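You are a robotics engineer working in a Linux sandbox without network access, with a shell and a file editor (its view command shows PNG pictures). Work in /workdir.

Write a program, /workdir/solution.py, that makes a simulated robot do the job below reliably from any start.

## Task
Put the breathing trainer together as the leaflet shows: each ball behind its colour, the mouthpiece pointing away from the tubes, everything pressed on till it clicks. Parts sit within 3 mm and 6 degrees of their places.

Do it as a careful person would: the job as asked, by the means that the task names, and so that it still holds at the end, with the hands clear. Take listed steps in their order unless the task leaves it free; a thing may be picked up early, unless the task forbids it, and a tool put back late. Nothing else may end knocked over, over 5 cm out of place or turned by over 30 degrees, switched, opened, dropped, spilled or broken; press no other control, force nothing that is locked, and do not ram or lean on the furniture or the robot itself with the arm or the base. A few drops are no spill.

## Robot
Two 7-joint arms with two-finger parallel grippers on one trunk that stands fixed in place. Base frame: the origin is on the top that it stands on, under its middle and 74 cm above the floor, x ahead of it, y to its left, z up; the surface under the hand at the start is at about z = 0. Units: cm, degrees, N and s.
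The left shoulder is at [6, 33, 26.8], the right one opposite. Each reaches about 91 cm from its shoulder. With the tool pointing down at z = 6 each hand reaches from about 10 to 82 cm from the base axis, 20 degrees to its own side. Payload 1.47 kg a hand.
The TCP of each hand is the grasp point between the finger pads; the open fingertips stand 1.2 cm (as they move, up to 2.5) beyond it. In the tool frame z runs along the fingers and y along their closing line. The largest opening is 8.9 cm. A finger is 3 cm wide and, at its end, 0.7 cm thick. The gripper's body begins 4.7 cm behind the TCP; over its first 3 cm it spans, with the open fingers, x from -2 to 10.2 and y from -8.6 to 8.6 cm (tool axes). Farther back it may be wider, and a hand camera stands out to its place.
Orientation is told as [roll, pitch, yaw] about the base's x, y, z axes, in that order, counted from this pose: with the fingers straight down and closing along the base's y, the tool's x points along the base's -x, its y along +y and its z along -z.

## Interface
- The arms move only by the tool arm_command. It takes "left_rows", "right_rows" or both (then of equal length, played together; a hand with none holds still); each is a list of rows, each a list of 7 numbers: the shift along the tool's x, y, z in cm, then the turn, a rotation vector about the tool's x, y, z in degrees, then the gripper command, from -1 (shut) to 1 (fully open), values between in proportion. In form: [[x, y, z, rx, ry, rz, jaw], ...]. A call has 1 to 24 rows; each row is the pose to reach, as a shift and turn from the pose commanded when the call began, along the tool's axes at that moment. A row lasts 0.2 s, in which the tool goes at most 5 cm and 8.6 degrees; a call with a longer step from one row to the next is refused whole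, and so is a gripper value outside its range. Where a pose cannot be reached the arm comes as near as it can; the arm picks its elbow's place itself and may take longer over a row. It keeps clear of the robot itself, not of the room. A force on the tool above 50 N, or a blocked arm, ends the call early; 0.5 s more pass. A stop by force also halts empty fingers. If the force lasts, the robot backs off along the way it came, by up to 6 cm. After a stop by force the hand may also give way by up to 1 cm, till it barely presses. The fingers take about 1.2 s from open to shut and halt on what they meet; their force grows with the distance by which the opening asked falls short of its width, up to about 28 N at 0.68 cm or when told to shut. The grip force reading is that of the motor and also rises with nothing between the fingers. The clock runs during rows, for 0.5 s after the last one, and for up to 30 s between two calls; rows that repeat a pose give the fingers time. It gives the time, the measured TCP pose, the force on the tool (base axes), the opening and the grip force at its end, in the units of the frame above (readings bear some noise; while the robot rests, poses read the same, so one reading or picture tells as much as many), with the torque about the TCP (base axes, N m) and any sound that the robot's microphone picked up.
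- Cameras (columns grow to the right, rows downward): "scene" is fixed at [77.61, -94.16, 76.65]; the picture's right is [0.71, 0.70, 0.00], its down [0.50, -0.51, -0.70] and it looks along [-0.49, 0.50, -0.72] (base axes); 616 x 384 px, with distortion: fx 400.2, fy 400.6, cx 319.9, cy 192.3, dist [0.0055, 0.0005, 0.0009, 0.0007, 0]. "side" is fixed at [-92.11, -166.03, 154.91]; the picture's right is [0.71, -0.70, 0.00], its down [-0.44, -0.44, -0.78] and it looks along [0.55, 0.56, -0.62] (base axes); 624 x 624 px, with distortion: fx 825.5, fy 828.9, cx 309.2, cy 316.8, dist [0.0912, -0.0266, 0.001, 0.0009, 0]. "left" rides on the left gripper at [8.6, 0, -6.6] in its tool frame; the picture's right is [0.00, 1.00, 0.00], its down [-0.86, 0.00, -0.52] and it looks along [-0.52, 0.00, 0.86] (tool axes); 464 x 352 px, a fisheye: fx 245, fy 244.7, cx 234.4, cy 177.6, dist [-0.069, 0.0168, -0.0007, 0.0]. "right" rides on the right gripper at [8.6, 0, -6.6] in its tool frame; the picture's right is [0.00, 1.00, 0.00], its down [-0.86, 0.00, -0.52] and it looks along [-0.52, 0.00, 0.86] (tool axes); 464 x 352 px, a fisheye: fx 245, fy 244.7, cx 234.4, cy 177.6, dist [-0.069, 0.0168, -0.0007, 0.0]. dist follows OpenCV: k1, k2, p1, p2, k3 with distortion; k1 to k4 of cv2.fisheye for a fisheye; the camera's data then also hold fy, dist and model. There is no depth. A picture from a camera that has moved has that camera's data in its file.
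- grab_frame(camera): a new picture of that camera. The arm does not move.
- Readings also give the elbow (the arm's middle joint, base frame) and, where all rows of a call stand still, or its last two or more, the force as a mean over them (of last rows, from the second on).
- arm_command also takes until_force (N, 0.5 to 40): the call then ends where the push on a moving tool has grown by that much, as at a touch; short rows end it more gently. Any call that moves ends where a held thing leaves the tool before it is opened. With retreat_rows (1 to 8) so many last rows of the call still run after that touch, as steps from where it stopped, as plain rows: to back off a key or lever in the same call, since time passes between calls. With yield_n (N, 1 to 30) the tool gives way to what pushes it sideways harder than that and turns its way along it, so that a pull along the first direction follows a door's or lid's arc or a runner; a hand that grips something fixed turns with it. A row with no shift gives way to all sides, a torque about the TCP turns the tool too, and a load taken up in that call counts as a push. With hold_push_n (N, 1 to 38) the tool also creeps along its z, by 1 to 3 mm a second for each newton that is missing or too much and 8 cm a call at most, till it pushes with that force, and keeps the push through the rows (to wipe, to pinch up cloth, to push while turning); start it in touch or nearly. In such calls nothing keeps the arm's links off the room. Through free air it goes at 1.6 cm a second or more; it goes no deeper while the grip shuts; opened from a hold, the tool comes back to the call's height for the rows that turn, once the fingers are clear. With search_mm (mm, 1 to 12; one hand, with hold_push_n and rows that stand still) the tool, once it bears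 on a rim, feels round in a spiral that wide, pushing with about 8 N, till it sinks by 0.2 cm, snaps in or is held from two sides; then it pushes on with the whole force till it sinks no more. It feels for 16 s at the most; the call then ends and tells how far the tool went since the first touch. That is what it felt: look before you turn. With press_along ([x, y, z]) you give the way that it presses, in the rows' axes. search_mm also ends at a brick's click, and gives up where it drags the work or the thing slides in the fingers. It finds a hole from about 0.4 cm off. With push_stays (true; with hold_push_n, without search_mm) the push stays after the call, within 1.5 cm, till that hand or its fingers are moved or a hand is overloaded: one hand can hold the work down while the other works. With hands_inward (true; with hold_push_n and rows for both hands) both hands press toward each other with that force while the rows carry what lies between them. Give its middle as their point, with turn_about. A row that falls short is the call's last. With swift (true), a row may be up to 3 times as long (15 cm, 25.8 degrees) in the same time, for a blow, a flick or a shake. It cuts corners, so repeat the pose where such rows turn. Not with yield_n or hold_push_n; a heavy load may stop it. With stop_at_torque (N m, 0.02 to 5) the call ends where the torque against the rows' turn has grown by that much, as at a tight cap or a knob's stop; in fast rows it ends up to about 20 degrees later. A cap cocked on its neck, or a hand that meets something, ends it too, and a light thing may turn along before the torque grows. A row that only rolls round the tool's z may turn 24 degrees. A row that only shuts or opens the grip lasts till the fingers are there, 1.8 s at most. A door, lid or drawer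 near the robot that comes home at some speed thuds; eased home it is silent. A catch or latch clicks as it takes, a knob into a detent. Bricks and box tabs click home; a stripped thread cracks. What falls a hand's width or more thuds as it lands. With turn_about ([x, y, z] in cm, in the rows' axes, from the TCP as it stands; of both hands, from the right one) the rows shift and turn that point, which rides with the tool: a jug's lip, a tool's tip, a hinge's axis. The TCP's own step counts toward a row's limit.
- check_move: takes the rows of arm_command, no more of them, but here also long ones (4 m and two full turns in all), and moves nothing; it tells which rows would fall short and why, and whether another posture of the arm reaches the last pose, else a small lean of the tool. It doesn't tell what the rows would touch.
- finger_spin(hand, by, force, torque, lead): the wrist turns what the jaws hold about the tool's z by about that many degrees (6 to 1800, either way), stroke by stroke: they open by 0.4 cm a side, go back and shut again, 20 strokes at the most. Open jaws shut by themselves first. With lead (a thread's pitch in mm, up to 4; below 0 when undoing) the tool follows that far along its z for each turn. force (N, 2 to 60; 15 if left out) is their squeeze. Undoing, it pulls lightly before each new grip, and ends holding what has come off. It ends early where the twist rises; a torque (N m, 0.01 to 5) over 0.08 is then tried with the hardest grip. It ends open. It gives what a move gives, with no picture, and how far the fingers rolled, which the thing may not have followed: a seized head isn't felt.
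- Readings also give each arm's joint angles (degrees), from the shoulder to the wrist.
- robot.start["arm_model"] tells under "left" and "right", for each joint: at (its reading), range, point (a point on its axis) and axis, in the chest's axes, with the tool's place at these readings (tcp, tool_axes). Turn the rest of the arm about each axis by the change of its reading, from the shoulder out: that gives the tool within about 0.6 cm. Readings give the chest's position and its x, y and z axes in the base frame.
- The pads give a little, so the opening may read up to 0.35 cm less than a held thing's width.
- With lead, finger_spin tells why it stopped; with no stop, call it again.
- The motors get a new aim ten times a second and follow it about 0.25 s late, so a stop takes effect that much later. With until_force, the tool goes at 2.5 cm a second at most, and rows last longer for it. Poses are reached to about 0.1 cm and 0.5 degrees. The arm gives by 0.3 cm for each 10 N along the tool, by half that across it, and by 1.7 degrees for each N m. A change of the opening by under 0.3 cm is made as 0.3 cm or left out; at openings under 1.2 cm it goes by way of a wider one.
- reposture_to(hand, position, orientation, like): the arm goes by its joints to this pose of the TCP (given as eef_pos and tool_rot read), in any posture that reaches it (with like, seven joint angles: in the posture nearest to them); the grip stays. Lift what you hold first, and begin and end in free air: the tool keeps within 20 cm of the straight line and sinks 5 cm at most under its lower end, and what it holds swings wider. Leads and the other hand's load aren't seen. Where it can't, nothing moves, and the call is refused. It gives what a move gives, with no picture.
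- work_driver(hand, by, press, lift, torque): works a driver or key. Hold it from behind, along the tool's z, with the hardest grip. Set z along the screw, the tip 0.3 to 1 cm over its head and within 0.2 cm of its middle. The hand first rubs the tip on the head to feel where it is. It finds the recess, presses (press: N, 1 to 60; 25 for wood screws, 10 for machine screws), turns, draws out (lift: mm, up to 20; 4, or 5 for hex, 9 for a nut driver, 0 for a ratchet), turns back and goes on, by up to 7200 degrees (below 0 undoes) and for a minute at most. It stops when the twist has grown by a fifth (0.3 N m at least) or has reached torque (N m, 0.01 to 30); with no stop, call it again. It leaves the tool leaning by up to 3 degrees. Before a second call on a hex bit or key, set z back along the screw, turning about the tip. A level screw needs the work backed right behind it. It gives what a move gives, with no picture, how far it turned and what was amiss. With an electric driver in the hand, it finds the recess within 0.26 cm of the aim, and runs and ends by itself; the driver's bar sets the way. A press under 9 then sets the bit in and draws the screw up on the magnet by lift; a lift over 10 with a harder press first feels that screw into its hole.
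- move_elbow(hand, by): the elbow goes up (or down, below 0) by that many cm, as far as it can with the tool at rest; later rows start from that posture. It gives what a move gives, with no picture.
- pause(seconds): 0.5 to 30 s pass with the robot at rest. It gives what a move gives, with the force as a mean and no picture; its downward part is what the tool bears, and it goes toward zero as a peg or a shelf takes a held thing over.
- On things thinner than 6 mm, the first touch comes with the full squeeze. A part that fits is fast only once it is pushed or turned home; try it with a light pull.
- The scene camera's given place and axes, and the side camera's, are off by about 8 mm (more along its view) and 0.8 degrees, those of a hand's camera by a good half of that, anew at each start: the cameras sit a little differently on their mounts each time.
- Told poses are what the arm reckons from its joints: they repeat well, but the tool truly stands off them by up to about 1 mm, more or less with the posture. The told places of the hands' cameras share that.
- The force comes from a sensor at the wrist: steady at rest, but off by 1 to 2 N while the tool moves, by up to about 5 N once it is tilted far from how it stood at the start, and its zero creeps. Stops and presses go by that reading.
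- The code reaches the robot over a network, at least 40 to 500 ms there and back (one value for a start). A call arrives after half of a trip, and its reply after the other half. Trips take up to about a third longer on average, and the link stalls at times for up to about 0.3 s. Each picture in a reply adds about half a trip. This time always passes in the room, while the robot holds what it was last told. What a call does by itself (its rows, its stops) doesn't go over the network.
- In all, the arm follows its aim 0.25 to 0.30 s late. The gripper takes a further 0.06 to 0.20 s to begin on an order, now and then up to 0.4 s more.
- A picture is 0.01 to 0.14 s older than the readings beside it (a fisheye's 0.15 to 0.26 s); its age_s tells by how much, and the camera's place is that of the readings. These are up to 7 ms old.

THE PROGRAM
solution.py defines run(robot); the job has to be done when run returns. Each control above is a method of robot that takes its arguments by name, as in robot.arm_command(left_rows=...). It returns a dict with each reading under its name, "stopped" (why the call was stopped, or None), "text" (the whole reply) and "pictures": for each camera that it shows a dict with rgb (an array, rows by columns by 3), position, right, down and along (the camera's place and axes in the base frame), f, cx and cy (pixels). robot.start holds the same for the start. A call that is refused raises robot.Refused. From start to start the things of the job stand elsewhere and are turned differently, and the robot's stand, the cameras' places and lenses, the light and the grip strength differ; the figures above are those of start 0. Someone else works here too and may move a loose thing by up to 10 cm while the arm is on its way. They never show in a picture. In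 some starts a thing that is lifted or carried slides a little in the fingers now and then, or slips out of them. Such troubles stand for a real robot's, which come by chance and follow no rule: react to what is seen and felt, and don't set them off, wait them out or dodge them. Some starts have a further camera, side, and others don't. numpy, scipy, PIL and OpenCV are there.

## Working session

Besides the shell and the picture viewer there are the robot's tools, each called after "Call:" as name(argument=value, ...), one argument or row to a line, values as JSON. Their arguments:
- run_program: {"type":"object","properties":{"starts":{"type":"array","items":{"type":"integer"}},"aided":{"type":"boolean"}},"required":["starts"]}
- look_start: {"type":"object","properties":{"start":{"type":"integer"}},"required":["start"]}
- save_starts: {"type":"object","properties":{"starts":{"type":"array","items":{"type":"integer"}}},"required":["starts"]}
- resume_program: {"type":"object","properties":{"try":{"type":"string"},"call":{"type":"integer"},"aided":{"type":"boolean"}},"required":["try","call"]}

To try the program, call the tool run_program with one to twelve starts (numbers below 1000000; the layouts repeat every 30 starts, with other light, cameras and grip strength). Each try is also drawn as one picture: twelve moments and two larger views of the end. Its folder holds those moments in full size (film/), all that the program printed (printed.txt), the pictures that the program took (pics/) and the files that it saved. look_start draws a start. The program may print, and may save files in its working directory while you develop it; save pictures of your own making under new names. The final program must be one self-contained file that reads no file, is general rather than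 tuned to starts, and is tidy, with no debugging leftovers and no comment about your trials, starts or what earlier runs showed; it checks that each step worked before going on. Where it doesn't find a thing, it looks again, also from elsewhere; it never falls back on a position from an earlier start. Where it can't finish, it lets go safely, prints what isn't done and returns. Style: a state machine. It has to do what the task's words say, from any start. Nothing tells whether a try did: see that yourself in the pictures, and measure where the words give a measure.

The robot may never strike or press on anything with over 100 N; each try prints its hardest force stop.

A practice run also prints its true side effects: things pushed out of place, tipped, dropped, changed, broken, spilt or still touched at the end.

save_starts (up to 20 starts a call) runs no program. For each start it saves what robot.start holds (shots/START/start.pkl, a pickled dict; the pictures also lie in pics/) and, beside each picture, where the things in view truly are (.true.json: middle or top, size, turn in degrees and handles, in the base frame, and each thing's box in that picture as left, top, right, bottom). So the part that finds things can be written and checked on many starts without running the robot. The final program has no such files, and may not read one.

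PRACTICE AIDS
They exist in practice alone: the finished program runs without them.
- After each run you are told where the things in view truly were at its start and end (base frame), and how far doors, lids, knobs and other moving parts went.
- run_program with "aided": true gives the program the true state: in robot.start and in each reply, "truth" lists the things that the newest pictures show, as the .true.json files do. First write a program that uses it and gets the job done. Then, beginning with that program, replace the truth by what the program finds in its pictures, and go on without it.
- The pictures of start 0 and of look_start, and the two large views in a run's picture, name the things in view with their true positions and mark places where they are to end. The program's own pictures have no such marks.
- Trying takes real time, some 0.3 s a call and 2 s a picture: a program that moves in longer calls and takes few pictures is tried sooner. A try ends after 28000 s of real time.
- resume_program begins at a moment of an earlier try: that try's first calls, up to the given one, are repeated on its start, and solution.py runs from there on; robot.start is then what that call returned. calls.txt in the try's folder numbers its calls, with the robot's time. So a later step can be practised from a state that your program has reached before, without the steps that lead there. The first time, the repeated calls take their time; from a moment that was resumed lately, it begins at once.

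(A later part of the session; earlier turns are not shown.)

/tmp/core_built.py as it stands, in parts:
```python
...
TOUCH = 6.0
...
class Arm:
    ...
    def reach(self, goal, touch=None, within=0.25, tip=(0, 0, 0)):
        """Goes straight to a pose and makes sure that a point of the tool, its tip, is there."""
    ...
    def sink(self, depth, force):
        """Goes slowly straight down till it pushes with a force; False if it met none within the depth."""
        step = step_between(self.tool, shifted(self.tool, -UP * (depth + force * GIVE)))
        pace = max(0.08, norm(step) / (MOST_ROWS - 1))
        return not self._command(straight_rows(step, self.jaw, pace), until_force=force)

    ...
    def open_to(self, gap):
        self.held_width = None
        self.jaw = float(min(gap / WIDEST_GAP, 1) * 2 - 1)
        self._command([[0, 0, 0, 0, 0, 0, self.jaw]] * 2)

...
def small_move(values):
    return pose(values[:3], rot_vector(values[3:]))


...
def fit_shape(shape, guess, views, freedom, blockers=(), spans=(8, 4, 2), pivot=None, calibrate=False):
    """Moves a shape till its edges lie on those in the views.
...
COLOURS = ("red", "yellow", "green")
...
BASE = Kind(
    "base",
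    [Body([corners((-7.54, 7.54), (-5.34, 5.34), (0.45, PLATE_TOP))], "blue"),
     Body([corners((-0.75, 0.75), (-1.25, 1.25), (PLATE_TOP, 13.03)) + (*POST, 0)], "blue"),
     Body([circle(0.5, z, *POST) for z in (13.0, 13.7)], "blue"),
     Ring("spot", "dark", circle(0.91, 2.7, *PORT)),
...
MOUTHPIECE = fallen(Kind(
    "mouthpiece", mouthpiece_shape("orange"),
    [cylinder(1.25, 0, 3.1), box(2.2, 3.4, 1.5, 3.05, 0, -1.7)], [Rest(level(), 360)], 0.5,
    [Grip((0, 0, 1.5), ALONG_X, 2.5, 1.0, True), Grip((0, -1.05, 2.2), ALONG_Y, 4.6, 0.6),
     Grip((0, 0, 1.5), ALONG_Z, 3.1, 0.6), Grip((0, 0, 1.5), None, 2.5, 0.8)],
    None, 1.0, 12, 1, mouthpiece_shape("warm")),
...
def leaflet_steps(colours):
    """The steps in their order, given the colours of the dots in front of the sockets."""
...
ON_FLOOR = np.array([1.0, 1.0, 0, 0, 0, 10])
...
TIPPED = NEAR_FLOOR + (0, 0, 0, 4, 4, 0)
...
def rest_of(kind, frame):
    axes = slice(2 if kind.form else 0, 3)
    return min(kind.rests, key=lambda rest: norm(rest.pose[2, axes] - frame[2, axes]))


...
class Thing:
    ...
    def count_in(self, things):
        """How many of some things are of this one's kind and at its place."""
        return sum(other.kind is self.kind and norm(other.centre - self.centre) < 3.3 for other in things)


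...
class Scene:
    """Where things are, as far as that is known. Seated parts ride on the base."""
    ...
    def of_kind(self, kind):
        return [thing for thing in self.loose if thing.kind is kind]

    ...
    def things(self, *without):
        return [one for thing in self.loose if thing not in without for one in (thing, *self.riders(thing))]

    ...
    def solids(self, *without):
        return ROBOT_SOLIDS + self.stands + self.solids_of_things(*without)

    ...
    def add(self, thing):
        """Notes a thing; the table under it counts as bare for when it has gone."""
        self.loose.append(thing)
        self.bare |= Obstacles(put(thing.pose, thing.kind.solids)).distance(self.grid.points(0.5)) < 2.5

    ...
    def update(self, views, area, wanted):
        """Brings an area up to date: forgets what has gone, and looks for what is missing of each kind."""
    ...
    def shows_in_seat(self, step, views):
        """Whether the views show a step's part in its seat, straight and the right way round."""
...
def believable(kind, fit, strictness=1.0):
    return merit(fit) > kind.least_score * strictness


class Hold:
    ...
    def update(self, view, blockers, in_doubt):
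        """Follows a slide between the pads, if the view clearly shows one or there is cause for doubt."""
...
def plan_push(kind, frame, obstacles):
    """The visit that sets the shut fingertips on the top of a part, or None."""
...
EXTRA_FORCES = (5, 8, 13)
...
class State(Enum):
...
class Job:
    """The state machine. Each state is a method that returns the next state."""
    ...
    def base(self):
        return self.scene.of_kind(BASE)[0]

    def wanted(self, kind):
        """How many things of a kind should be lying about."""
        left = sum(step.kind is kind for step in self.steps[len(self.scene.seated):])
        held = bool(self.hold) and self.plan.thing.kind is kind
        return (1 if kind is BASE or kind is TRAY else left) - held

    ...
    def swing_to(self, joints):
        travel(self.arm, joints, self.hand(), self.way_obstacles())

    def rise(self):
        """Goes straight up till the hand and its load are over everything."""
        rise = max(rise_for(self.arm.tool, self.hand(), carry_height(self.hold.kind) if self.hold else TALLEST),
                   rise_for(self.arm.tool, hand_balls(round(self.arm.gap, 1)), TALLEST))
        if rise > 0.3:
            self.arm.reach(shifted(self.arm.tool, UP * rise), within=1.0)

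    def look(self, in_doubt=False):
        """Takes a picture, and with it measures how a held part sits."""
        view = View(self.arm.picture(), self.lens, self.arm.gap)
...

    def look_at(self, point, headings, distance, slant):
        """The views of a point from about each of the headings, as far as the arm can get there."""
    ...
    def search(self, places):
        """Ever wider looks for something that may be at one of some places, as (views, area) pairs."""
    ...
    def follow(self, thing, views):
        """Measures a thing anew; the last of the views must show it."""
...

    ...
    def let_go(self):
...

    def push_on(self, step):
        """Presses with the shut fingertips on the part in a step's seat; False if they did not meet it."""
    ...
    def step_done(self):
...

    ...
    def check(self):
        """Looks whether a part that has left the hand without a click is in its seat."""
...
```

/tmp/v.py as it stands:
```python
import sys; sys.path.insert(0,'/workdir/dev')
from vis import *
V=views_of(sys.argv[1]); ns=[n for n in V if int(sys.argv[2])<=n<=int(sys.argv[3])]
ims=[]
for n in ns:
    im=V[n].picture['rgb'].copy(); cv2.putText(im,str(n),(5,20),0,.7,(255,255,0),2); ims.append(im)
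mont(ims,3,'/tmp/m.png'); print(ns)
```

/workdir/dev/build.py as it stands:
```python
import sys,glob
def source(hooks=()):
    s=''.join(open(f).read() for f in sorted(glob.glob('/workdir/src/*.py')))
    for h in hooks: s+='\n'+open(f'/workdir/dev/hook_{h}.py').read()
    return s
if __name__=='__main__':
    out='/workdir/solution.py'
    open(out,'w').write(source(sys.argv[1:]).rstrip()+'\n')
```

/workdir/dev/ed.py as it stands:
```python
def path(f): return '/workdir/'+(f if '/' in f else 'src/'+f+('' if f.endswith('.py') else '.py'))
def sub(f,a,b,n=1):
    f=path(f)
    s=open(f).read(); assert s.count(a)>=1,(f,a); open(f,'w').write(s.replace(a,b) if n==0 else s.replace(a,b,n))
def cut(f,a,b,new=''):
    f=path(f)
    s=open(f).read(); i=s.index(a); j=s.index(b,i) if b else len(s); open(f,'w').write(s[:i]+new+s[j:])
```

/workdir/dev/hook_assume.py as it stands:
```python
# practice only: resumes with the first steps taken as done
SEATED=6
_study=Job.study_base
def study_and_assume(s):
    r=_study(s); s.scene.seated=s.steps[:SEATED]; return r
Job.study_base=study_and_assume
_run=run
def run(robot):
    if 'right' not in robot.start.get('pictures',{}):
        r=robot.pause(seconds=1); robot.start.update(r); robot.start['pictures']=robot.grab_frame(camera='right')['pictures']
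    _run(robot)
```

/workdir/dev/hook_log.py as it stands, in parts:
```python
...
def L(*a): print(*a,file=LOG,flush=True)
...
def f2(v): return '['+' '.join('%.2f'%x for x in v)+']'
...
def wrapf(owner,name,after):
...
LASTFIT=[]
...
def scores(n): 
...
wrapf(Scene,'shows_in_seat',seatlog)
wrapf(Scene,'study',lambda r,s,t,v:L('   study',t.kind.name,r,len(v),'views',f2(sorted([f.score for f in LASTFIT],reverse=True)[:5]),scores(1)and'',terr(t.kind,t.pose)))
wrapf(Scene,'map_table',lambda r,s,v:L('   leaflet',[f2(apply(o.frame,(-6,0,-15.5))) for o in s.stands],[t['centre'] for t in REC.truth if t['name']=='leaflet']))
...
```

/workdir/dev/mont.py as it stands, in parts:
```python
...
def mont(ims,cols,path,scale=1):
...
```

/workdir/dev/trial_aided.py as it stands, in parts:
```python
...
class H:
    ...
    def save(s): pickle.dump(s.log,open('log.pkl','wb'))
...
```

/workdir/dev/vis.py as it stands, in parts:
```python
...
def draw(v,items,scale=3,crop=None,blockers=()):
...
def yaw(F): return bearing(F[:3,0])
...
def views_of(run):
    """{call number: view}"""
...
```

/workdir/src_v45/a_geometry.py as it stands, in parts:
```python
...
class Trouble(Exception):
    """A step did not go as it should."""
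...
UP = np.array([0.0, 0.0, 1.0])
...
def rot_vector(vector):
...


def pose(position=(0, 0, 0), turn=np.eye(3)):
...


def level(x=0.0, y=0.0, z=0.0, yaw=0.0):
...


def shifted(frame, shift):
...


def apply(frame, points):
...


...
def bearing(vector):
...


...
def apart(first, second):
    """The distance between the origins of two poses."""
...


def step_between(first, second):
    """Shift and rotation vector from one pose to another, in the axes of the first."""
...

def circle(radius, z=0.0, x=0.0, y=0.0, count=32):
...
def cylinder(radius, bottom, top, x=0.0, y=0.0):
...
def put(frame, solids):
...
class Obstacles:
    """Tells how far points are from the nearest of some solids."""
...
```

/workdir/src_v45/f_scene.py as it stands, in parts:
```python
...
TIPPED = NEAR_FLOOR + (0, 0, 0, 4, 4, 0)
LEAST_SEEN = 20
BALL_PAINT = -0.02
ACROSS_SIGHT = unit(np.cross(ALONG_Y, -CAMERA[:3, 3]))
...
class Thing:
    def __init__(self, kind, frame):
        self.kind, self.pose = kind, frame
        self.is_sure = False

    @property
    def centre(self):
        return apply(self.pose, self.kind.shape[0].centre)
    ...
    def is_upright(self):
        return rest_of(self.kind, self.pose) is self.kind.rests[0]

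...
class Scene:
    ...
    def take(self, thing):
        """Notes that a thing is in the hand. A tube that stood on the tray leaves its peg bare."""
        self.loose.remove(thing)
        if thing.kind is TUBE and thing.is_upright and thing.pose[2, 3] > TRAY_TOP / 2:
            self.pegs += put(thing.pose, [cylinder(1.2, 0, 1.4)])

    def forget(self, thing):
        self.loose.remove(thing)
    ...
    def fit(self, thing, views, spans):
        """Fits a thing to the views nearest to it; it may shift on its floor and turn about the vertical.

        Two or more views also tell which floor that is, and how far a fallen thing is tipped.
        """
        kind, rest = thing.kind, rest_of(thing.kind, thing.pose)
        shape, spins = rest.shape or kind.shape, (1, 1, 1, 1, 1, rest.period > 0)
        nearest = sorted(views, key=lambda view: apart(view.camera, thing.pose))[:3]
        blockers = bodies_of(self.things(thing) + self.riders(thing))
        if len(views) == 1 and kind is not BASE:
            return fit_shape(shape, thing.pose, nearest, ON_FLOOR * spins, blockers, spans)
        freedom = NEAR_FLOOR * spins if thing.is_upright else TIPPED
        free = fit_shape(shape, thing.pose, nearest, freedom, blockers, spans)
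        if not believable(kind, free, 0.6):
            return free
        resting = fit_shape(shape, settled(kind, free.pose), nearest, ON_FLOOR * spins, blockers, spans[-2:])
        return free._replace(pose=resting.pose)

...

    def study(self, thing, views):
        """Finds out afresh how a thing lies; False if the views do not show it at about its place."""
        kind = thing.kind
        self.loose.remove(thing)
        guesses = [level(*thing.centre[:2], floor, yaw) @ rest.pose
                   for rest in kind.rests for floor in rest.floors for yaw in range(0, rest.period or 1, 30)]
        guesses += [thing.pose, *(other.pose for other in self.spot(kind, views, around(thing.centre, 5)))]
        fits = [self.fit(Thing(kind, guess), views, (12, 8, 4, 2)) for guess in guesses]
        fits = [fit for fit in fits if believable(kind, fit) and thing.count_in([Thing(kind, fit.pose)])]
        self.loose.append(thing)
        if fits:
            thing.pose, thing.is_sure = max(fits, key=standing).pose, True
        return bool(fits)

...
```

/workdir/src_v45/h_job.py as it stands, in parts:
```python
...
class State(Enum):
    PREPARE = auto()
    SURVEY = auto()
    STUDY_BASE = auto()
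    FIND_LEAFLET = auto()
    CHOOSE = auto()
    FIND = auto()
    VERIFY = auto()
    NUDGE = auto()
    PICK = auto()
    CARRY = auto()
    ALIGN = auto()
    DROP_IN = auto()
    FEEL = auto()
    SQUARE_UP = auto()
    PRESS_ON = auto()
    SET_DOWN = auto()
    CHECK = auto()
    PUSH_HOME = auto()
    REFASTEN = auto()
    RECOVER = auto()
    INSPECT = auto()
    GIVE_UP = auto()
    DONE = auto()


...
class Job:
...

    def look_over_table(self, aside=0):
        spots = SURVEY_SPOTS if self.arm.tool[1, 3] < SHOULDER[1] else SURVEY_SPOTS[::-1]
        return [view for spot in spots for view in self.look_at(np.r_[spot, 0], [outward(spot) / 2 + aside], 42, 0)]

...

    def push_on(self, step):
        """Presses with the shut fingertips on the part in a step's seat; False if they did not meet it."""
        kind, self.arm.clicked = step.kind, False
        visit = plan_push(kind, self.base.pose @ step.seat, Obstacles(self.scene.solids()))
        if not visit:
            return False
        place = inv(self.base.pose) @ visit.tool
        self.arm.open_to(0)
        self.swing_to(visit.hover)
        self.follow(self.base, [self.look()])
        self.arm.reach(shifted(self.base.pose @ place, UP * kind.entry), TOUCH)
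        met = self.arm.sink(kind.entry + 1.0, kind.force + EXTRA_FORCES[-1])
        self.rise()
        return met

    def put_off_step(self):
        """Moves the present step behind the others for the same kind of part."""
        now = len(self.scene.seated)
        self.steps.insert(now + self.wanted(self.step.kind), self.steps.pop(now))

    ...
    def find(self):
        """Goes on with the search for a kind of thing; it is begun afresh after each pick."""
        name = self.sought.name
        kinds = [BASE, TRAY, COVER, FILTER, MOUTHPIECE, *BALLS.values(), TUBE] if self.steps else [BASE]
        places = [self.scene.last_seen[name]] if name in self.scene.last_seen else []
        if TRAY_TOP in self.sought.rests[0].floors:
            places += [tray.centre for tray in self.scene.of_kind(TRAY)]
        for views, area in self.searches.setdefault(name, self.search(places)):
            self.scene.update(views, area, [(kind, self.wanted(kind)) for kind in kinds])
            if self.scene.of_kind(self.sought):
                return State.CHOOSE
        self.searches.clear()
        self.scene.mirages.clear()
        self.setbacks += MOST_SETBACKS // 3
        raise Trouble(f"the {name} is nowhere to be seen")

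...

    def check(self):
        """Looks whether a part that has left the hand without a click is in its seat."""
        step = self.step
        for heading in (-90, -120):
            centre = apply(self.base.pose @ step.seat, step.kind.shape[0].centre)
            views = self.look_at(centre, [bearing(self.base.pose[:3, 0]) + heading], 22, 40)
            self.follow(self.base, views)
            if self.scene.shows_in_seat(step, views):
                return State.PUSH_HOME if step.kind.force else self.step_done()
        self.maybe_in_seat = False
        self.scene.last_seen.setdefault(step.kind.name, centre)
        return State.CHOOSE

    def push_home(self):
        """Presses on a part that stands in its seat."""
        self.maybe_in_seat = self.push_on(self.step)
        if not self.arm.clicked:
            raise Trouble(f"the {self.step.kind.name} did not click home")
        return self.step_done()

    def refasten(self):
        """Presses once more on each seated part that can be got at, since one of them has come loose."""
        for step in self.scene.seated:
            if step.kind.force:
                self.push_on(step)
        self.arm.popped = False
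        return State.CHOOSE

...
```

```bash
cd /workdir; grep -n "" runs/045_start255/log.txt | sed -n '/n 427/,$p' | cut -c1-170 | head -40; python3 /tmp/v.py 045_start255 428 460
```

```text
259:   hold (36, 0.12) 0.24/121 saw [-0.05 0.00 0.09 -0.03 -1.46 -0.26]  gap 2.48 at [13.34 -11.46 6.49] n 427
260:   track base True 0.99/112 0.99/112 at [18.18 -15.82 6.85]
261:   off_seat [0.10 -0.10 0.52 -0.27 -0.26 0.01]
262:PRESS_ON call 427 t None cpu 102
263:CHECK call 429 t 747.6 cpu 102
264:   track base True 0.98/158 0.98/158 at [18.18 -15.87 6.85]
265:   inseat mouthpiece True 0.51/69 [-0.05 0.03 0.16 1.68 1.11 0.18] at [13.50 -11.69 6.08]
266:PUSH_HOME call 432 t None cpu 102
267:   track base True 0.96/130 0.96/130 at [18.18 -15.87 6.85]
268:   sink True [2.00 25.00] short [13.63 -12.26 10.45] F [0.2, -1.2, 3.3] [] n 438
269:   !! Trouble the mouthpiece did not click home | call 439 tool [13.67 -12.30 18.33] gap 0.0 None [0.4, 0.9, -0.4]
270:RECOVER call 439 t 767.1 cpu 102
271:CHOOSE call 439 t 767.1 cpu 102
272:CHECK call 439 t 767.1 cpu 102
273:   track base True 0.99/144 0.99/145 at [18.19 -15.86 6.85]
274:   inseat mouthpiece True 0.38/68 [-0.02 -0.04 0.15 1.66 -0.03 -0.85] at [13.53 -11.61 6.07]
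275:PUSH_HOME call 442 t None cpu 102
276:   track base True 0.97/130 0.97/130 at [18.19 -15.89 6.85]
277:   sink True [2.00 25.00] short [13.64 -12.28 10.44] F [0.2, -0.8, 3.0] [] n 448
278:   !! Trouble the mouthpiece did not click home | call 449 tool [13.63 -12.29 18.35] gap 0.0 None [0.6, 0.7, -0.5]
279:RECOVER call 449 t 786.3 cpu 103
280:CHOOSE call 449 t 786.3 cpu 103
281:CHECK call 449 t 786.3 cpu 103
282:   track base True 0.99/144 0.99/145 at [18.17 -15.83 6.85]
283:   inseat mouthpiece False 0.36/68 [-0.08 -0.05 0.01 1.86 0.96 -3.00] at [13.59 -11.57 5.92]
284:   track base True 0.93/146 0.92/146 at [18.20 -15.86 6.85]
285:   inseat mouthpiece False 0.35/73 [0.16 -0.01 -0.03 2.97 0.35 -5.43] at [13.46 -11.60 5.87]
286:CHOOSE call 455 t None cpu 103
287:FIND call 455 t None cpu 103
288:   spot mouthpiece 2 views [0.93 0.92 0.39 0.33 0.19]  []
289:   spot mouthpiece 2 views [0.92 0.92 0.25 0.17 0.15]  []
290:   spot mouthpiece 6 views [0.99 0.98 0.91 0.85 0.11]  []
291:   spot mouthpiece 1 views [0.97 0.96 0.33 0.14 0.12]  []
292:   spot mouthpiece 1 views [0.95 0.95 0.59 0.55 0.50]  []
293:   spot mouthpiece 1 views [0.32 0.21 0.06 0.04 0.02]  []
294:   spot mouthpiece 1 views [0.04 0.00 0.00 0.00 0.00]  []
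295:   spot mouthpiece 1 views [0.12 0.10 0.09 0.09 0.08]  []
296:   spot mouthpiece 1 views [0.18 0.16 0.13 0.08 0.08]  []
297:   spot mouthpiece 1 views [0.99 0.00 0.00 0.00 0.00]  []
298:   spot mouthpiece 1 views [0.00 0.00 0.00 0.00 0.00]  []
[432, 436, 442, 446, 452, 455, 458]
```

View /tmp/m.png

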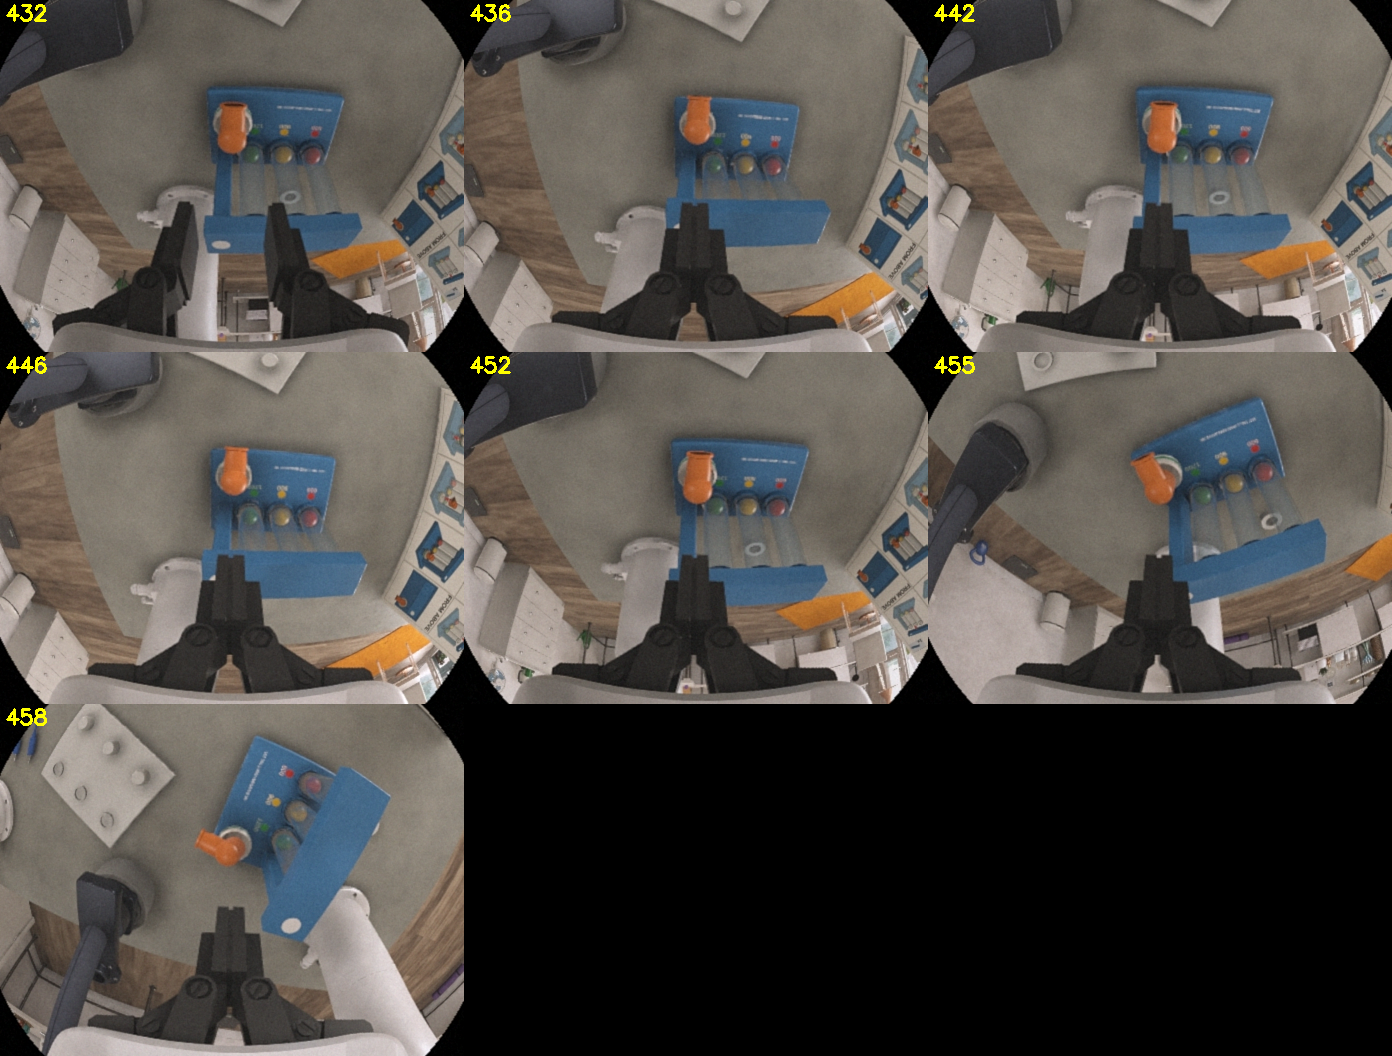

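```bash
cd /workdir; grep -c "^PUSH_HOME" runs/*/log.txt | grep -v ":0"; for f in $(grep -l "^PUSH_HOME" runs/*/log.txt); do echo $f; grep -A2 "^PUSH_HOME" $f | grep sink | cut -c1-120 | head -3; done
```

```text
runs/027_start124/log.txt:15
runs/037_start31/log.txt:12
runs/040_start69/log.txt:11
runs/045_start255/log.txt:2
runs/027_start124/log.txt
   sink True [1.65 36.00] short [21.97 -48.69 16.91] F [0.6, 1.1, 2.7] [] n 273
   sink True [1.65 36.00] short [22.04 -48.69 16.90] F [-0.4, 0.8, 3.1] [] n 281
   sink True [1.65 36.00] short [22.06 -48.69 16.88] F [-0.5, 1.3, 4.4] [] n 289
runs/037_start31/log.txt
   sink True [1.65 30.00] short [9.85 -49.14 15.57] F [0.2, -0.4, 1.7] [] n 317
   sink True [1.65 30.00] short [9.84 -49.11 15.57] F [-0.2, -0.2, 2.0] [] n 327
   sink True [1.65 30.00] short [9.99 -49.16 15.55] F [0.1, -0.2, 0.7] [] n 337
runs/040_start69/log.txt
   sink True [2.10 30.00] short [26.86 -27.24 8.14] F [-0.5, 0.0, -0.2] [] n 432
   sink True [2.10 30.00] short [27.12 -27.20 8.13] F [-0.2, -0.3, -0.3] [] n 442
   sink True [2.10 30.00] short [27.15 -27.27 8.15] F [-0.3, -0.3, -0.2] [] n 452
runs/045_start255/log.txt
   sink True [2.00 25.00] short [13.63 -12.26 10.45] F [0.2, -1.2, 3.3] [] n 438
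   sink True [2.00 25.00] short [13.64 -12.28 10.44] F [0.2, -0.8, 3.0] [] n 448
```

```bash
cd /workdir/dev; python3 - <<'EOF'
from ed import *
sub('f_scene','''        self.is_sure = False

''','''        self.is_sure = False
        self.is_stuck = False

''')
sub('f_scene','''        return rest_of(self.kind, self.pose) is self.kind.rests[0]''','''        return not self.is_stuck and rest_of(self.kind, self.pose) is self.kind.rests[0]''')
sub('f_scene','''            self.pegs += put(thing.pose, [cylinder(1.2, 0, 1.4)])
''','''            self.pegs += put(thing.pose, [cylinder(1.2, 0, 1.4)])
        thing.is_stuck = False
''')
sub('f_scene','''        if not believable(kind, free, 0.6):
            return free''','''        if thing.is_stuck or not believable(kind, free, 0.6):
            return free''')
sub('f_scene','''LEAST_SEEN = 20
''','''ASKEW = np.vstack([np.zeros(3), circle(6, count=4), circle(16, count=6), 30 * UP, -30 * UP])
LEAST_SEEN = 20
''')
sub('f_scene','''    def study(self, thing, views):''','''    def spot_stuck(self, step, views):
        """Notes a step's part if the views show it at its seat, straight or askew."""
        kind, blockers = step.kind, self.blockers()
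        mouth = self.of_kind(BASE)[0].pose @ shifted(step.seat, UP * kind.entry / 2)
        fit = max((fit_shape(kind.shape, mouth @ pose(turn=rot_vector(turn)), views,
                             TIPPED * (1, 1, 1, 1, 1, not kind.form), blockers, (12, 8, 4, 2)) for turn in ASKEW),
                  key=merit)
        thing = Thing(kind, fit.pose)
        if believable(kind, fit, 1.3) and apart(fit.pose, mouth) < 1.5 and not thing.count_in(self.things()):
            thing.is_sure = thing.is_stuck = True
            self.add(thing)

    def study(self, thing, views):''')
sub('h_job','''            self.scene.update(views, area, [(kind, self.wanted(kind)) for kind in kinds])
''','''            self.scene.update(views, area, [(kind, self.wanted(kind)) for kind in kinds])
            if self.sought.force and len(views) > 1 and self.scene.of_kind(BASE):
                self.scene.spot_stuck(self.step, views)
''')
cut('h_job','    def check(self):','    def refasten','''    def check(self):
        """Looks whether a part that has left the hand without a click is in its seat."""
        step = self.step
        centre = apply(self.base.pose @ step.seat, step.kind.shape[0].centre)
        self.scene.last_seen.setdefault(step.kind.name, centre)
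        for heading in (-90, -120):
            views = self.look_at(centre, [bearing(self.base.pose[:3, 0]) + heading], 22, 40)
            self.follow(self.base, views)
            if self.scene.shows_in_seat(step, views):
                return State.PUSH_HOME if step.kind.force else self.step_done()
        self.maybe_in_seat = False
        return State.CHOOSE

    def push_home(self):
        """Presses on a part that stands in its seat. If it does not click, it has to be taken out again."""
        self.push_on(self.step)
        self.maybe_in_seat = False
        if not self.arm.clicked:
            raise Trouble(f"the {self.step.kind.name} did not click home")
        return self.step_done()

''')
cut('h_job','    def push_on(self, step):','    def put_off_step','''    def push_on(self, step):
        """Presses with the shut fingertips on the part in a step's seat, if they can get at it."""
        kind, self.arm.clicked = step.kind, False
        visit = plan_push(kind, self.base.pose @ step.seat, Obstacles(self.scene.solids()))
        if visit:
            place = inv(self.base.pose) @ visit.tool
            self.arm.open_to(0)
            self.swing_to(visit.hover)
            self.follow(self.base, [self.look()])
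            self.arm.reach(shifted(self.base.pose @ place, UP * kind.entry), TOUCH)
            self.arm.sink(kind.entry + 1.0, kind.force + EXTRA_FORCES[-1])
            self.rise()

''')
EOF
grep -n "def circle" -A4 ../src/a_geometry.py; grep -n "def apart" -A3 ../src/a_geometry.py
cat > /tmp/h3.py <<'EOF'
import sys,time; sys.path.insert(0,'/workdir/dev')
from replay import *
V=views_of('045_start255'); ns=[n for n in V if n>455]; print(ns[:14])
sc=Scene(); b=Thing(BASE,level(18.18,-15.86,0,0)); sc.loose.append(b); steps=leaflet_steps(COLOURS); sc.seated=steps[:8]
best=max((fit_shape(BASE.shape,level(18.18,-15.86,0,y),[V[452],V[455]],ON_FLOOR,(),(12,6,3,2)) for y in range(0,360,15)),key=merit); b.pose=best.pose; print(yaw(b.pose),best.score)
ims=[]
for vs in (ns[:2],ns[2:4],ns[4:10]):
    t=time.time(); sc.spot_stuck(steps[8],[V[n] for n in vs]); T=sc.of_kind(MOUTHPIECE); print(vs,time.time()-t,[step_between(b.pose@steps[8].seat,x.pose) for x in T])
    for x in T:
        sc.loose.remove(x); ims+=[draw(V[n],[(MOUTHPIECE.shape,x.pose)],5,350,sc.blockers()) for n in vs[:2]]
mont(ims,4,'/tmp/m.png')
EOF
python3 /tmp/h3.py
```

```text
94:def circle(radius, z=0.0, x=0.0, y=0.0, count=32):
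95-    angles = np.linspace(0, 2 * np.pi, count, endpoint=False)
96-    return np.c_[x + radius * np.cos(angles), y + radius * np.sin(angles), np.full(count, z)]
97-
98-
83:def apart(first, second):
84-    """The distance between the origins of two poses."""
85-    return norm(first[:3, 3] - second[:3, 3])
86-
[458, 461, 464, 467, 470, 473, 476, 479, 482, 485, 489, 492, 495, 498]
178.54068157613136 0.6481650680718474
[458, 461] 0.7430555820465088 [array([ 0.03,  0.04,  0.71, 17.81, -3.06, -3.47])]
[464, 467] 0.708824872970581 [array([ 0.02,  0.02,  0.67, 17.43, -0.95, -3.47])]
[470, 473, 476, 479, 482, 485] 1.8066778182983398 [array([ 0.18, -0.09,  0.46, 16.42, -1.05, -4.64])]
```

View /tmp/m.png

```text
read_image /tmp/m.png failed: ret.returncode=1, ret.stderr=b'convert: the picture is 9280x3520 pixels; each side may be at most 4096\n'
```

```bash
cd /workdir/dev; sed -i 's/5,350,sc.blockers()) for n in vs\[:2\]\]/5,350) for n in vs[:1]]/; s/for y in range(0,360,15))/for y in range(0,360,3))/' /tmp/h3.py; python3 /tmp/h3.py; python3 -c "
from PIL import Image; i=Image.open('/tmp/m.png'); i.thumbnail((1500,1500)); i.save('/tmp/m.png')"
```

```text
[458, 461, 464, 467, 470, 473, 476, 479, 482, 485, 489, 492, 495, 498]
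178.56493516827953 0.6508269963385624
[458, 461] 0.7227976322174072 [array([ 0.03,  0.04,  0.71, 17.81, -3.07, -3.49])]
[464, 467] 0.7150588035583496 [array([-0.02, -0.12,  0.45, 10.99, -0.97, -2.53])]
[470, 473, 476, 479, 482, 485] 1.857219934463501 [array([ 0.18, -0.09,  0.46, 16.42, -1.06, -4.66])]
```

View /tmp/m.png

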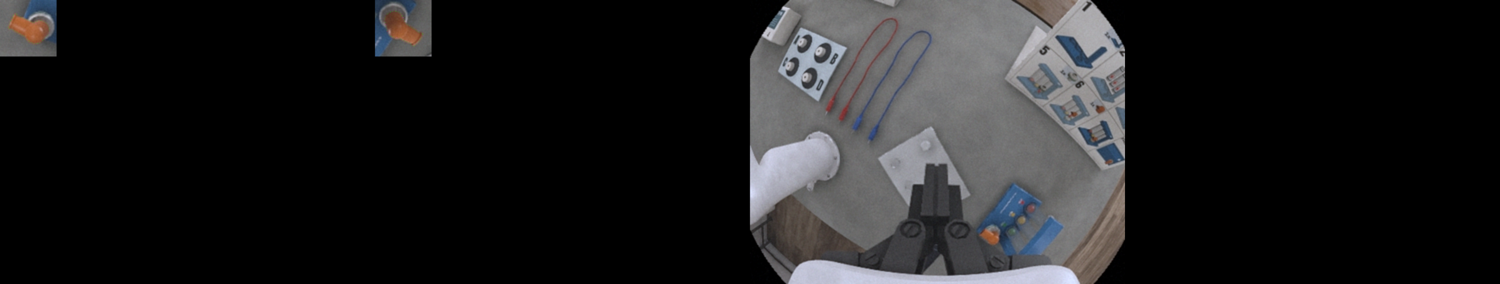

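```bash
cd /workdir/dev; python3 - <<'EOF'
from ed import *
sub('h_job','''            if self.sought.force and len(views) > 1 and self.scene.of_kind(BASE):
                self.scene.spot_stuck(self.step, views)
''','')
cut('h_job','    def check(self):','    def refasten','''    def check(self):
        """Looks whether a part that has left the hand without a click is in its seat."""
        if any(self.scene.shows_in_seat(self.step, self.look_at_seat([heading])) for heading in (-90, -120)):
            return State.PUSH_HOME if self.step.kind.force else self.step_done()
        return State.STUDY_SEAT

    def push_home(self):
        """Presses on a part that stands in its seat."""
        self.setbacks += 1
        self.push_on(self.step)
        return self.step_done() if self.arm.clicked else State.STUDY_SEAT

    def study_seat(self):
        """Looks whether a part that is not home is stuck at its seat, and so has to be taken out again."""
        step = self.step
        if step.kind.force:
            self.scene.spot_stuck(step, self.look_at_seat([-145, -35]))
        self.scene.last_seen.setdefault(step.kind.name, apply(self.base.pose, step.seat[:3, 3]))
        self.maybe_in_seat = False
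        return State.CHOOSE

''')
sub('h_job','''    PUSH_HOME = auto()
''','''    PUSH_HOME = auto()
    STUDY_SEAT = auto()
''')
sub('h_job','''    def look_over_table(self''','''    def look_at_seat(self, headings):
        """Views of the present step's seat, from headings in the base's frame."""
        centre = apply(self.base.pose @ self.step.seat, self.step.kind.shape[0].centre)
        views = self.look_at(centre, np.add(bearing(self.base.pose[:3, 0]), headings), 22, 40)
        self.follow(self.base, views)
        return views

    def look_over_table(self''')
sub('dev/hook_log.py','''wrapf(Scene,'study',''','''wrapf(Scene,'spot_stuck',lambda r,s,st,v:L('   stuck',len(v),'views',f2(sorted([f.score for f in LASTFIT],reverse=True)[:5]),scores(1)and'',[f2(step_between(s.of_kind(BASE)[0].pose@st.seat,t.pose)) for t in s.loose if t.is_stuck]))
wrapf(Scene,'study',''')
open('hook_assume.py','w').write('''# practice only: resumes with the first steps taken as done
SEATED=8
_study=Job.study_base
def study_and_assume(s):
    r=_study(s); s.scene.seated=s.steps[:SEATED]; s.maybe_in_seat=True; return r
Job.study_base=study_and_assume
_run=run
def run(robot):
    if 'right' not in robot.start.get('pictures',{}):
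        r=robot.pause(seconds=1); robot.start.update(r); robot.start['pictures']=robot.grab_frame(camera='right')['pictures']
    _run(robot)
''')
EOF
cd ..; python3 dev/build.py log assume; sed -n 428,432p runs/045_start255/calls.txt | cut -c1-150
```

```text
428 745.6 s arm_command
429 747.6 s arm_command
430 749.1 s reposture_to
431 750.4 s pause
432 750.6 s grab_frame
```

Call:
resume_program(
  try="045_start255",
  call=429,
)

```text
start 255: the program ran to its end; ended at 1175 s after 270 calls; force stops 0; side effects: none; picture: runs/046_start255/film.png
truly, at the start (base frame, cm): trainer base middle [18.0, -16.1, 6.9], turned 179.0 degrees; red ball middle [10.1, 4.4, 1.7], turned 152.0 degrees; yellow ball middle [15.9, 14.9, 1.7], turned 152.0 degrees; green ball middle [13.0, 9.6, 1.7], turned 152.0 degrees; clear tube middle [22.9, 11.1, 6.4], turned 152.0 degrees; clear tube middle [20.0, 5.8, 6.4], turned 152.0 degrees; clear tube middle [17.2, 0.6, 6.4], turned 152.0 degrees; trainer cover middle [34.1, -7.3, 0.9], turned -93.0 degrees; air filter middle [35.0, -34.3, 1.9], turned 172.0 degrees; mouthpiece middle [14.5, -40.4, 1.6], turned -39.0 degrees; leaflet middle [53.8, -17.3, 13.3], turned -91.0 degrees; filter holder middle [22.0, -29.0, 0.5], turned -90.0 degrees; blue lead middle [33.5, 24.7, 0.2]; peg drainer middle [16.5, 7.7, 1.0], turned -118.0 degrees; blue plug middle [18.7, 22.4, 0.6], turned -90.0 degrees; red lead middle [33.4, 33.7, 0.2]
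truly, at the end (base frame, cm): trainer base middle [18.1, -16.0, 6.9], turned 179.0 degrees; red ball middle [22.9, -18.5, 2.7], turned 46.0 degrees; yellow ball middle [19.3, -18.4, 2.7], turned -154.0 degrees; green ball middle [15.3, -18.3, 2.7], turned -75.0 degrees; clear tube middle [19.2, -18.4, 7.4], turned 119.0 degrees; clear tube middle [15.4, -18.3, 7.4], turned -152.0 degrees; clear tube middle [23.0, -18.5, 7.4], turned -77.0 degrees; trainer cover middle [18.1, -18.4, 13.4], turned 179.0 degrees; air filter middle [13.4, -12.8, 3.5], turned -174.0 degrees; mouthpiece middle [13.5, -11.5, 6.4], turned 177.0 degrees; blue plug middle [18.7, 22.4, 0.6], turned -90.0 degrees; peg drainer middle [16.5, 7.6, 1.0], turned -119.0 degrees; blue plug middle [18.7, 27.0, 0.6], turned -90.0 degrees; red plug middle [18.7, 31.4, 0.6], turned -90.0 degrees; red plug middle [18.7, 36.0, 0.6], turned -90.0 degrees; blue lead middle [33.5, 24.7, 0.2]
find: the base is nowhere to be seen
find: the base is nowhere to be seen
find: the base is nowhere to be seen
Not done: everything
```

```bash
cd /workdir; cat > dev/hook_assume.py <<'EOF'
# practice only: resumes with the first steps taken as done
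SEATED=8
_prep=Job.prepare
def prep(s):
    s.scene.seated=leaflet_steps(COLOURS)[:SEATED]; return _prep(s)
Job.prepare=prep
_study=Job.study_base
def study_and_assume(s):
    s.lens.offset=LENS_OFFSET; s.steps=leaflet_steps(COLOURS); s.scene.seated=s.steps[:SEATED]; s.maybe_in_seat=True; return State.CHOOSE
Job.study_base=study_and_assume
_run=run
def run(robot):
    if 'right' not in robot.start.get('pictures',{}):
        r=robot.pause(seconds=1); robot.start.update(r); robot.start['pictures']=robot.grab_frame(camera='right')['pictures']
    _run(robot)
EOF
grep "   lens" runs/045_start255/log.txt; python3 - <<'EOF'
import re
l=[x for x in open('/workdir/runs/045_start255/log.txt') if x.startswith('   lens')][0]
v=re.search(r'\[(.*?)\]',l)[1].split()
open('/workdir/dev/hook_assume.py','a').write('LENS_OFFSET=small_move(np.array([%s]))\n'%','.join(v))
EOF
python3 dev/build.py log assume
```

```text
   lens [0.24 0.35 0.04 -0.04 -0.18 -0.37] [1.07 1.01 0.92] at [18.02 -16.02 6.85] ['red ball', 'yellow ball', 'green ball']
```

Call:
resume_program(
  try="045_start255",
  call=429,
)

```text
start 255: the program ran to its end; ended at 929 s after 113 calls; force stops 0; side effects: none; picture: runs/047_start255/film.png
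truly, at the start (base frame, cm): trainer base middle [18.0, -16.1, 6.9], turned 179.0 degrees; red ball middle [10.1, 4.4, 1.7], turned 152.0 degrees; yellow ball middle [15.9, 14.9, 1.7], turned 152.0 degrees; green ball middle [13.0, 9.6, 1.7], turned 152.0 degrees; clear tube middle [22.9, 11.1, 6.4], turned 152.0 degrees; clear tube middle [20.0, 5.8, 6.4], turned 152.0 degrees; clear tube middle [17.2, 0.6, 6.4], turned 152.0 degrees; trainer cover middle [34.1, -7.3, 0.9], turned -93.0 degrees; air filter middle [35.0, -34.3, 1.9], turned 172.0 degrees; mouthpiece middle [14.5, -40.4, 1.6], turned -39.0 degrees; leaflet middle [53.8, -17.3, 13.3], turned -91.0 degrees; filter holder middle [22.0, -29.0, 0.5], turned -90.0 degrees; blue lead middle [33.5, 24.7, 0.2]; peg drainer middle [16.5, 7.7, 1.0], turned -118.0 degrees; blue plug middle [18.7, 22.4, 0.6], turned -90.0 degrees; red lead middle [33.4, 33.7, 0.2]
truly, at the end (base frame, cm): trainer base middle [18.2, -16.0, 6.9], turned 178.0 degrees; red ball middle [23.0, -18.4, 2.7], turned 39.0 degrees; yellow ball middle [19.3, -18.4, 2.7], turned -154.0 degrees; green ball middle [15.5, -18.2, 2.7], turned -75.0 degrees; clear tube middle [19.2, -18.4, 7.4], turned 118.0 degrees; clear tube middle [15.4, -18.3, 7.4], turned -153.0 degrees; clear tube middle [23.0, -18.5, 7.4], turned -77.0 degrees; trainer cover middle [18.1, -18.4, 13.4], turned 178.0 degrees; air filter middle [13.5, -12.8, 3.5], turned -174.0 degrees; mouthpiece middle [13.5, -11.8, 6.0], turned 178.0 degrees; filter holder middle [22.0, -29.0, 0.5], turned -90.0 degrees; peg drainer middle [16.5, 7.6, 1.0], turned -119.0 degrees; leaflet middle [53.8, -17.3, 13.3], turned -91.0 degrees; blue plug middle [18.7, 22.4, 0.6], turned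 -90.0 degrees; blue plug middle [18.7, 27.0, 0.6], turned -90.0 degrees
All steps are made.
```

```bash
cd /workdir; sed -n '/^CHECK/,$p' runs/047_start255/log.txt | cut -c1-190 | head -70
```

```text
CHECK call 23 t None cpu 3
   track base True 1.00/155 1.00/155 at [18.19 -15.84 6.85]
   inseat mouthpiece True 0.52/69 [-0.04 -0.00 0.25 2.39 1.35 -1.96] at [13.53 -11.61 6.15]
PUSH_HOME call 27 t None cpu 3
   track base True 0.96/130 0.96/130 at [18.18 -15.88 6.85]
   sink True [2.00 25.00] short [13.58 -12.24 10.43] F [0.1, -1.1, 3.2] [] n 33
STUDY_SEAT call 34 t 809.6 cpu 3
   track base True 0.99/144 0.98/276 0.98/275 at [18.21 -15.91 6.85]
   stuck 2 views [0.83 0.81 0.80 0.80 0.80]  ['[0.07 0.00 0.64 13.74 -3.12 -1.77]']
CHOOSE call 40 t None cpu 5
   plan ('mouthpiece', False, 'lean 11>3 cost 7.1', '[13.42 -12.78 5.04]', '[33.00 -18.00 0.00]')
PICK call 40 t None cpu 5
   track mouthpiece True 0.87/82 at [13.57 -11.42 6.29]
   track mouthpiece True 0.90/114 0.90/192 at [13.57 -11.44 6.24]
   closed 2.52 28.1 [-0.5, 1.2, -0.2]
   hold0 0.91/126 0.87 bias [-0.01 0.10 -0.10 -0.23 0.56 0.06] at [13.55 -11.43 6.23]
CARRY call 53 t 838.7 cpu 5
   hold same 0.84 at [13.55 -11.44 17.54] n 55
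SET_DOWN call 56 t 843.9 cpu 5
   hold (1, 0.24) 0.94/125 saw [0.10 0.00 -0.05 0.60 -0.28 -9.65] SLID [0.10 0.00 -0.05 0.60 -0.28 -9.65] gap 2.48 at [33.23 -18.97 17.57] n 58
   hold same 0.88 at [32.97 -18.89 3.56] n 61
CHOOSE call 65 t 861.4 cpu 6
   plan ('mouthpiece', True, 'lean 11>11 cost 2.4', '[33.00 -18.00 0.00]', '[13.49 -12.78 4.40]')
PICK call 65 t 861.4 cpu 6
   track mouthpiece True 0.93/68 at [32.92 -18.91 1.55]
   track mouthpiece True 0.99/112 0.95/176 0.93/180 at [32.92 -18.97 1.55]
   closed 2.48 27.6 [0.9, 0.2, -0.3]
   hold0 0.95/120 0.92 bias [0.14 0.07 -0.06 -0.06 -0.75 0.10] at [33.00 -18.83 1.56]
CARRY call 78 t 883.4 cpu 7
   hold (1, 0.26) 0.90/118 saw [-0.02 0.00 -0.01 1.49 -2.18 7.12] SLID [-0.02 0.00 -0.01 1.49 -2.18 7.12] gap 2.48 at [32.79 -18.82 17.58] n 80
ALIGN call 82 t 889.9 cpu 7
   hold same 0.89 at [13.50 -11.73 17.50] n 84
   track base True 0.99/138 0.99/138 at [18.20 -15.94 6.85]
   hold same 0.91 at [13.46 -11.77 8.38] n 87
   track base True 0.98/118 0.99/255 0.99/255 at [18.21 -15.92 6.85]
FEEL call 87 t None cpu 7
   bear 0 short [0.00 -0.01 0.86] cop [-0.78 -0.82] F [-0.9, -2.4, 6.9]  n 90
   hold (1, 0.28) 0.88/123 saw [0.08 -0.00 -0.05 0.11 -4.66 0.69] SLID [0.08 -0.00 -0.05 0.11 -4.66 0.69] gap 2.48 at [13.52 -11.65 7.35] n 93
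   bear 0 short [-0.03 -0.08 0.54] cop [0.83 -0.28] F [-0.6, -3.1, 6.9]  n 99
SQUARE_UP call 99 t 912.5 cpu 7
   hold (1, 0.72) 0.89/125 saw [-0.03 0.00 0.02 0.00 -1.03 0.05]  gap 2.48 at [13.48 -11.82 6.46] n 102
   track base True 0.99/112 0.99/112 at [18.23 -15.84 6.85]
   off_seat [0.05 0.19 0.54 0.09 0.06 -0.03]
PRESS_ON call 102 t None cpu 7
   sink True [0.69 14.20] short [-0.05 -0.18 0.06] F [0.3, -1.7, 0.8] ['heard: snap'] n 103
CHOOSE call 105 t 922.2 cpu 7
INSPECT call 105 t 922.2 cpu 7
   track base True 0.99/124 0.99/241 0.99/241 at [18.23 -15.89 6.85]
   inseat tube behind the red dot True 0.86/29 [0.13 0.05 0.00 0.01 -0.11 0.00] at [22.94 -18.49 7.40]
   inseat tube behind the yellow dot True 0.75/36 [-0.14 -0.15 0.00 -0.99 1.58 0.00] at [19.24 -18.27 7.40]
   inseat tube behind the green dot True 0.72/29 [0.05 -0.08 0.00 0.36 -0.27 0.00] at [15.44 -18.10 7.40]
   inseat red ball True [0.26 0.28] at [23.06 -18.44 2.70]
   inseat yellow ball True [0.36 0.33] at [19.26 -18.33 2.70]
   inseat green ball True [0.04 -0.01] at [15.46 -18.21 2.70]
   inseat cover True 0.96/189 [-0.01 -0.04 0.03 -0.93 0.11 -0.14] at [18.17 -18.27 13.43]
   inseat filter True 0.72/68 [0.00 -0.01 -0.05 -0.81 0.40 0.00] at [13.50 -12.77 3.42]
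   inseat mouthpiece True 0.90/143 [-0.02 -0.01 0.03 0.31 0.06 -0.16] at [13.57 -11.69 5.97]
```

```bash
cd /workdir; cat > dev/hook_stuck.py <<'EOF'
# practice only: some parts are let go unpressed; empty seats are searched for stuck parts
DONE_ONCE=set(); EMPTY=set()
_press=Job.press_on; _choose=Job.choose
def lazy(s):
    n=len(s.scene.seated)
    if n in (1,6,7) and n not in DONE_ONCE and not s.arm.clicked:
        DONE_ONCE.add(n); s.maybe_in_seat=True; s.let_go(); return State.STUDY_SEAT
    return _press(s)
def nosy(s):
    n=len(s.scene.seated)
    if s.steps and n in (1,2,6,7,8) and n not in EMPTY and not s.hold and s.scene.of_kind(BASE):
        EMPTY.add(n); L('   empty seat',s.step.name); return State.STUDY_SEAT
    return _choose(s)
Job.press_on=lazy; Job.choose=nosy
EOF
python3 dev/build.py log stuck
```

```text
(no output)
```

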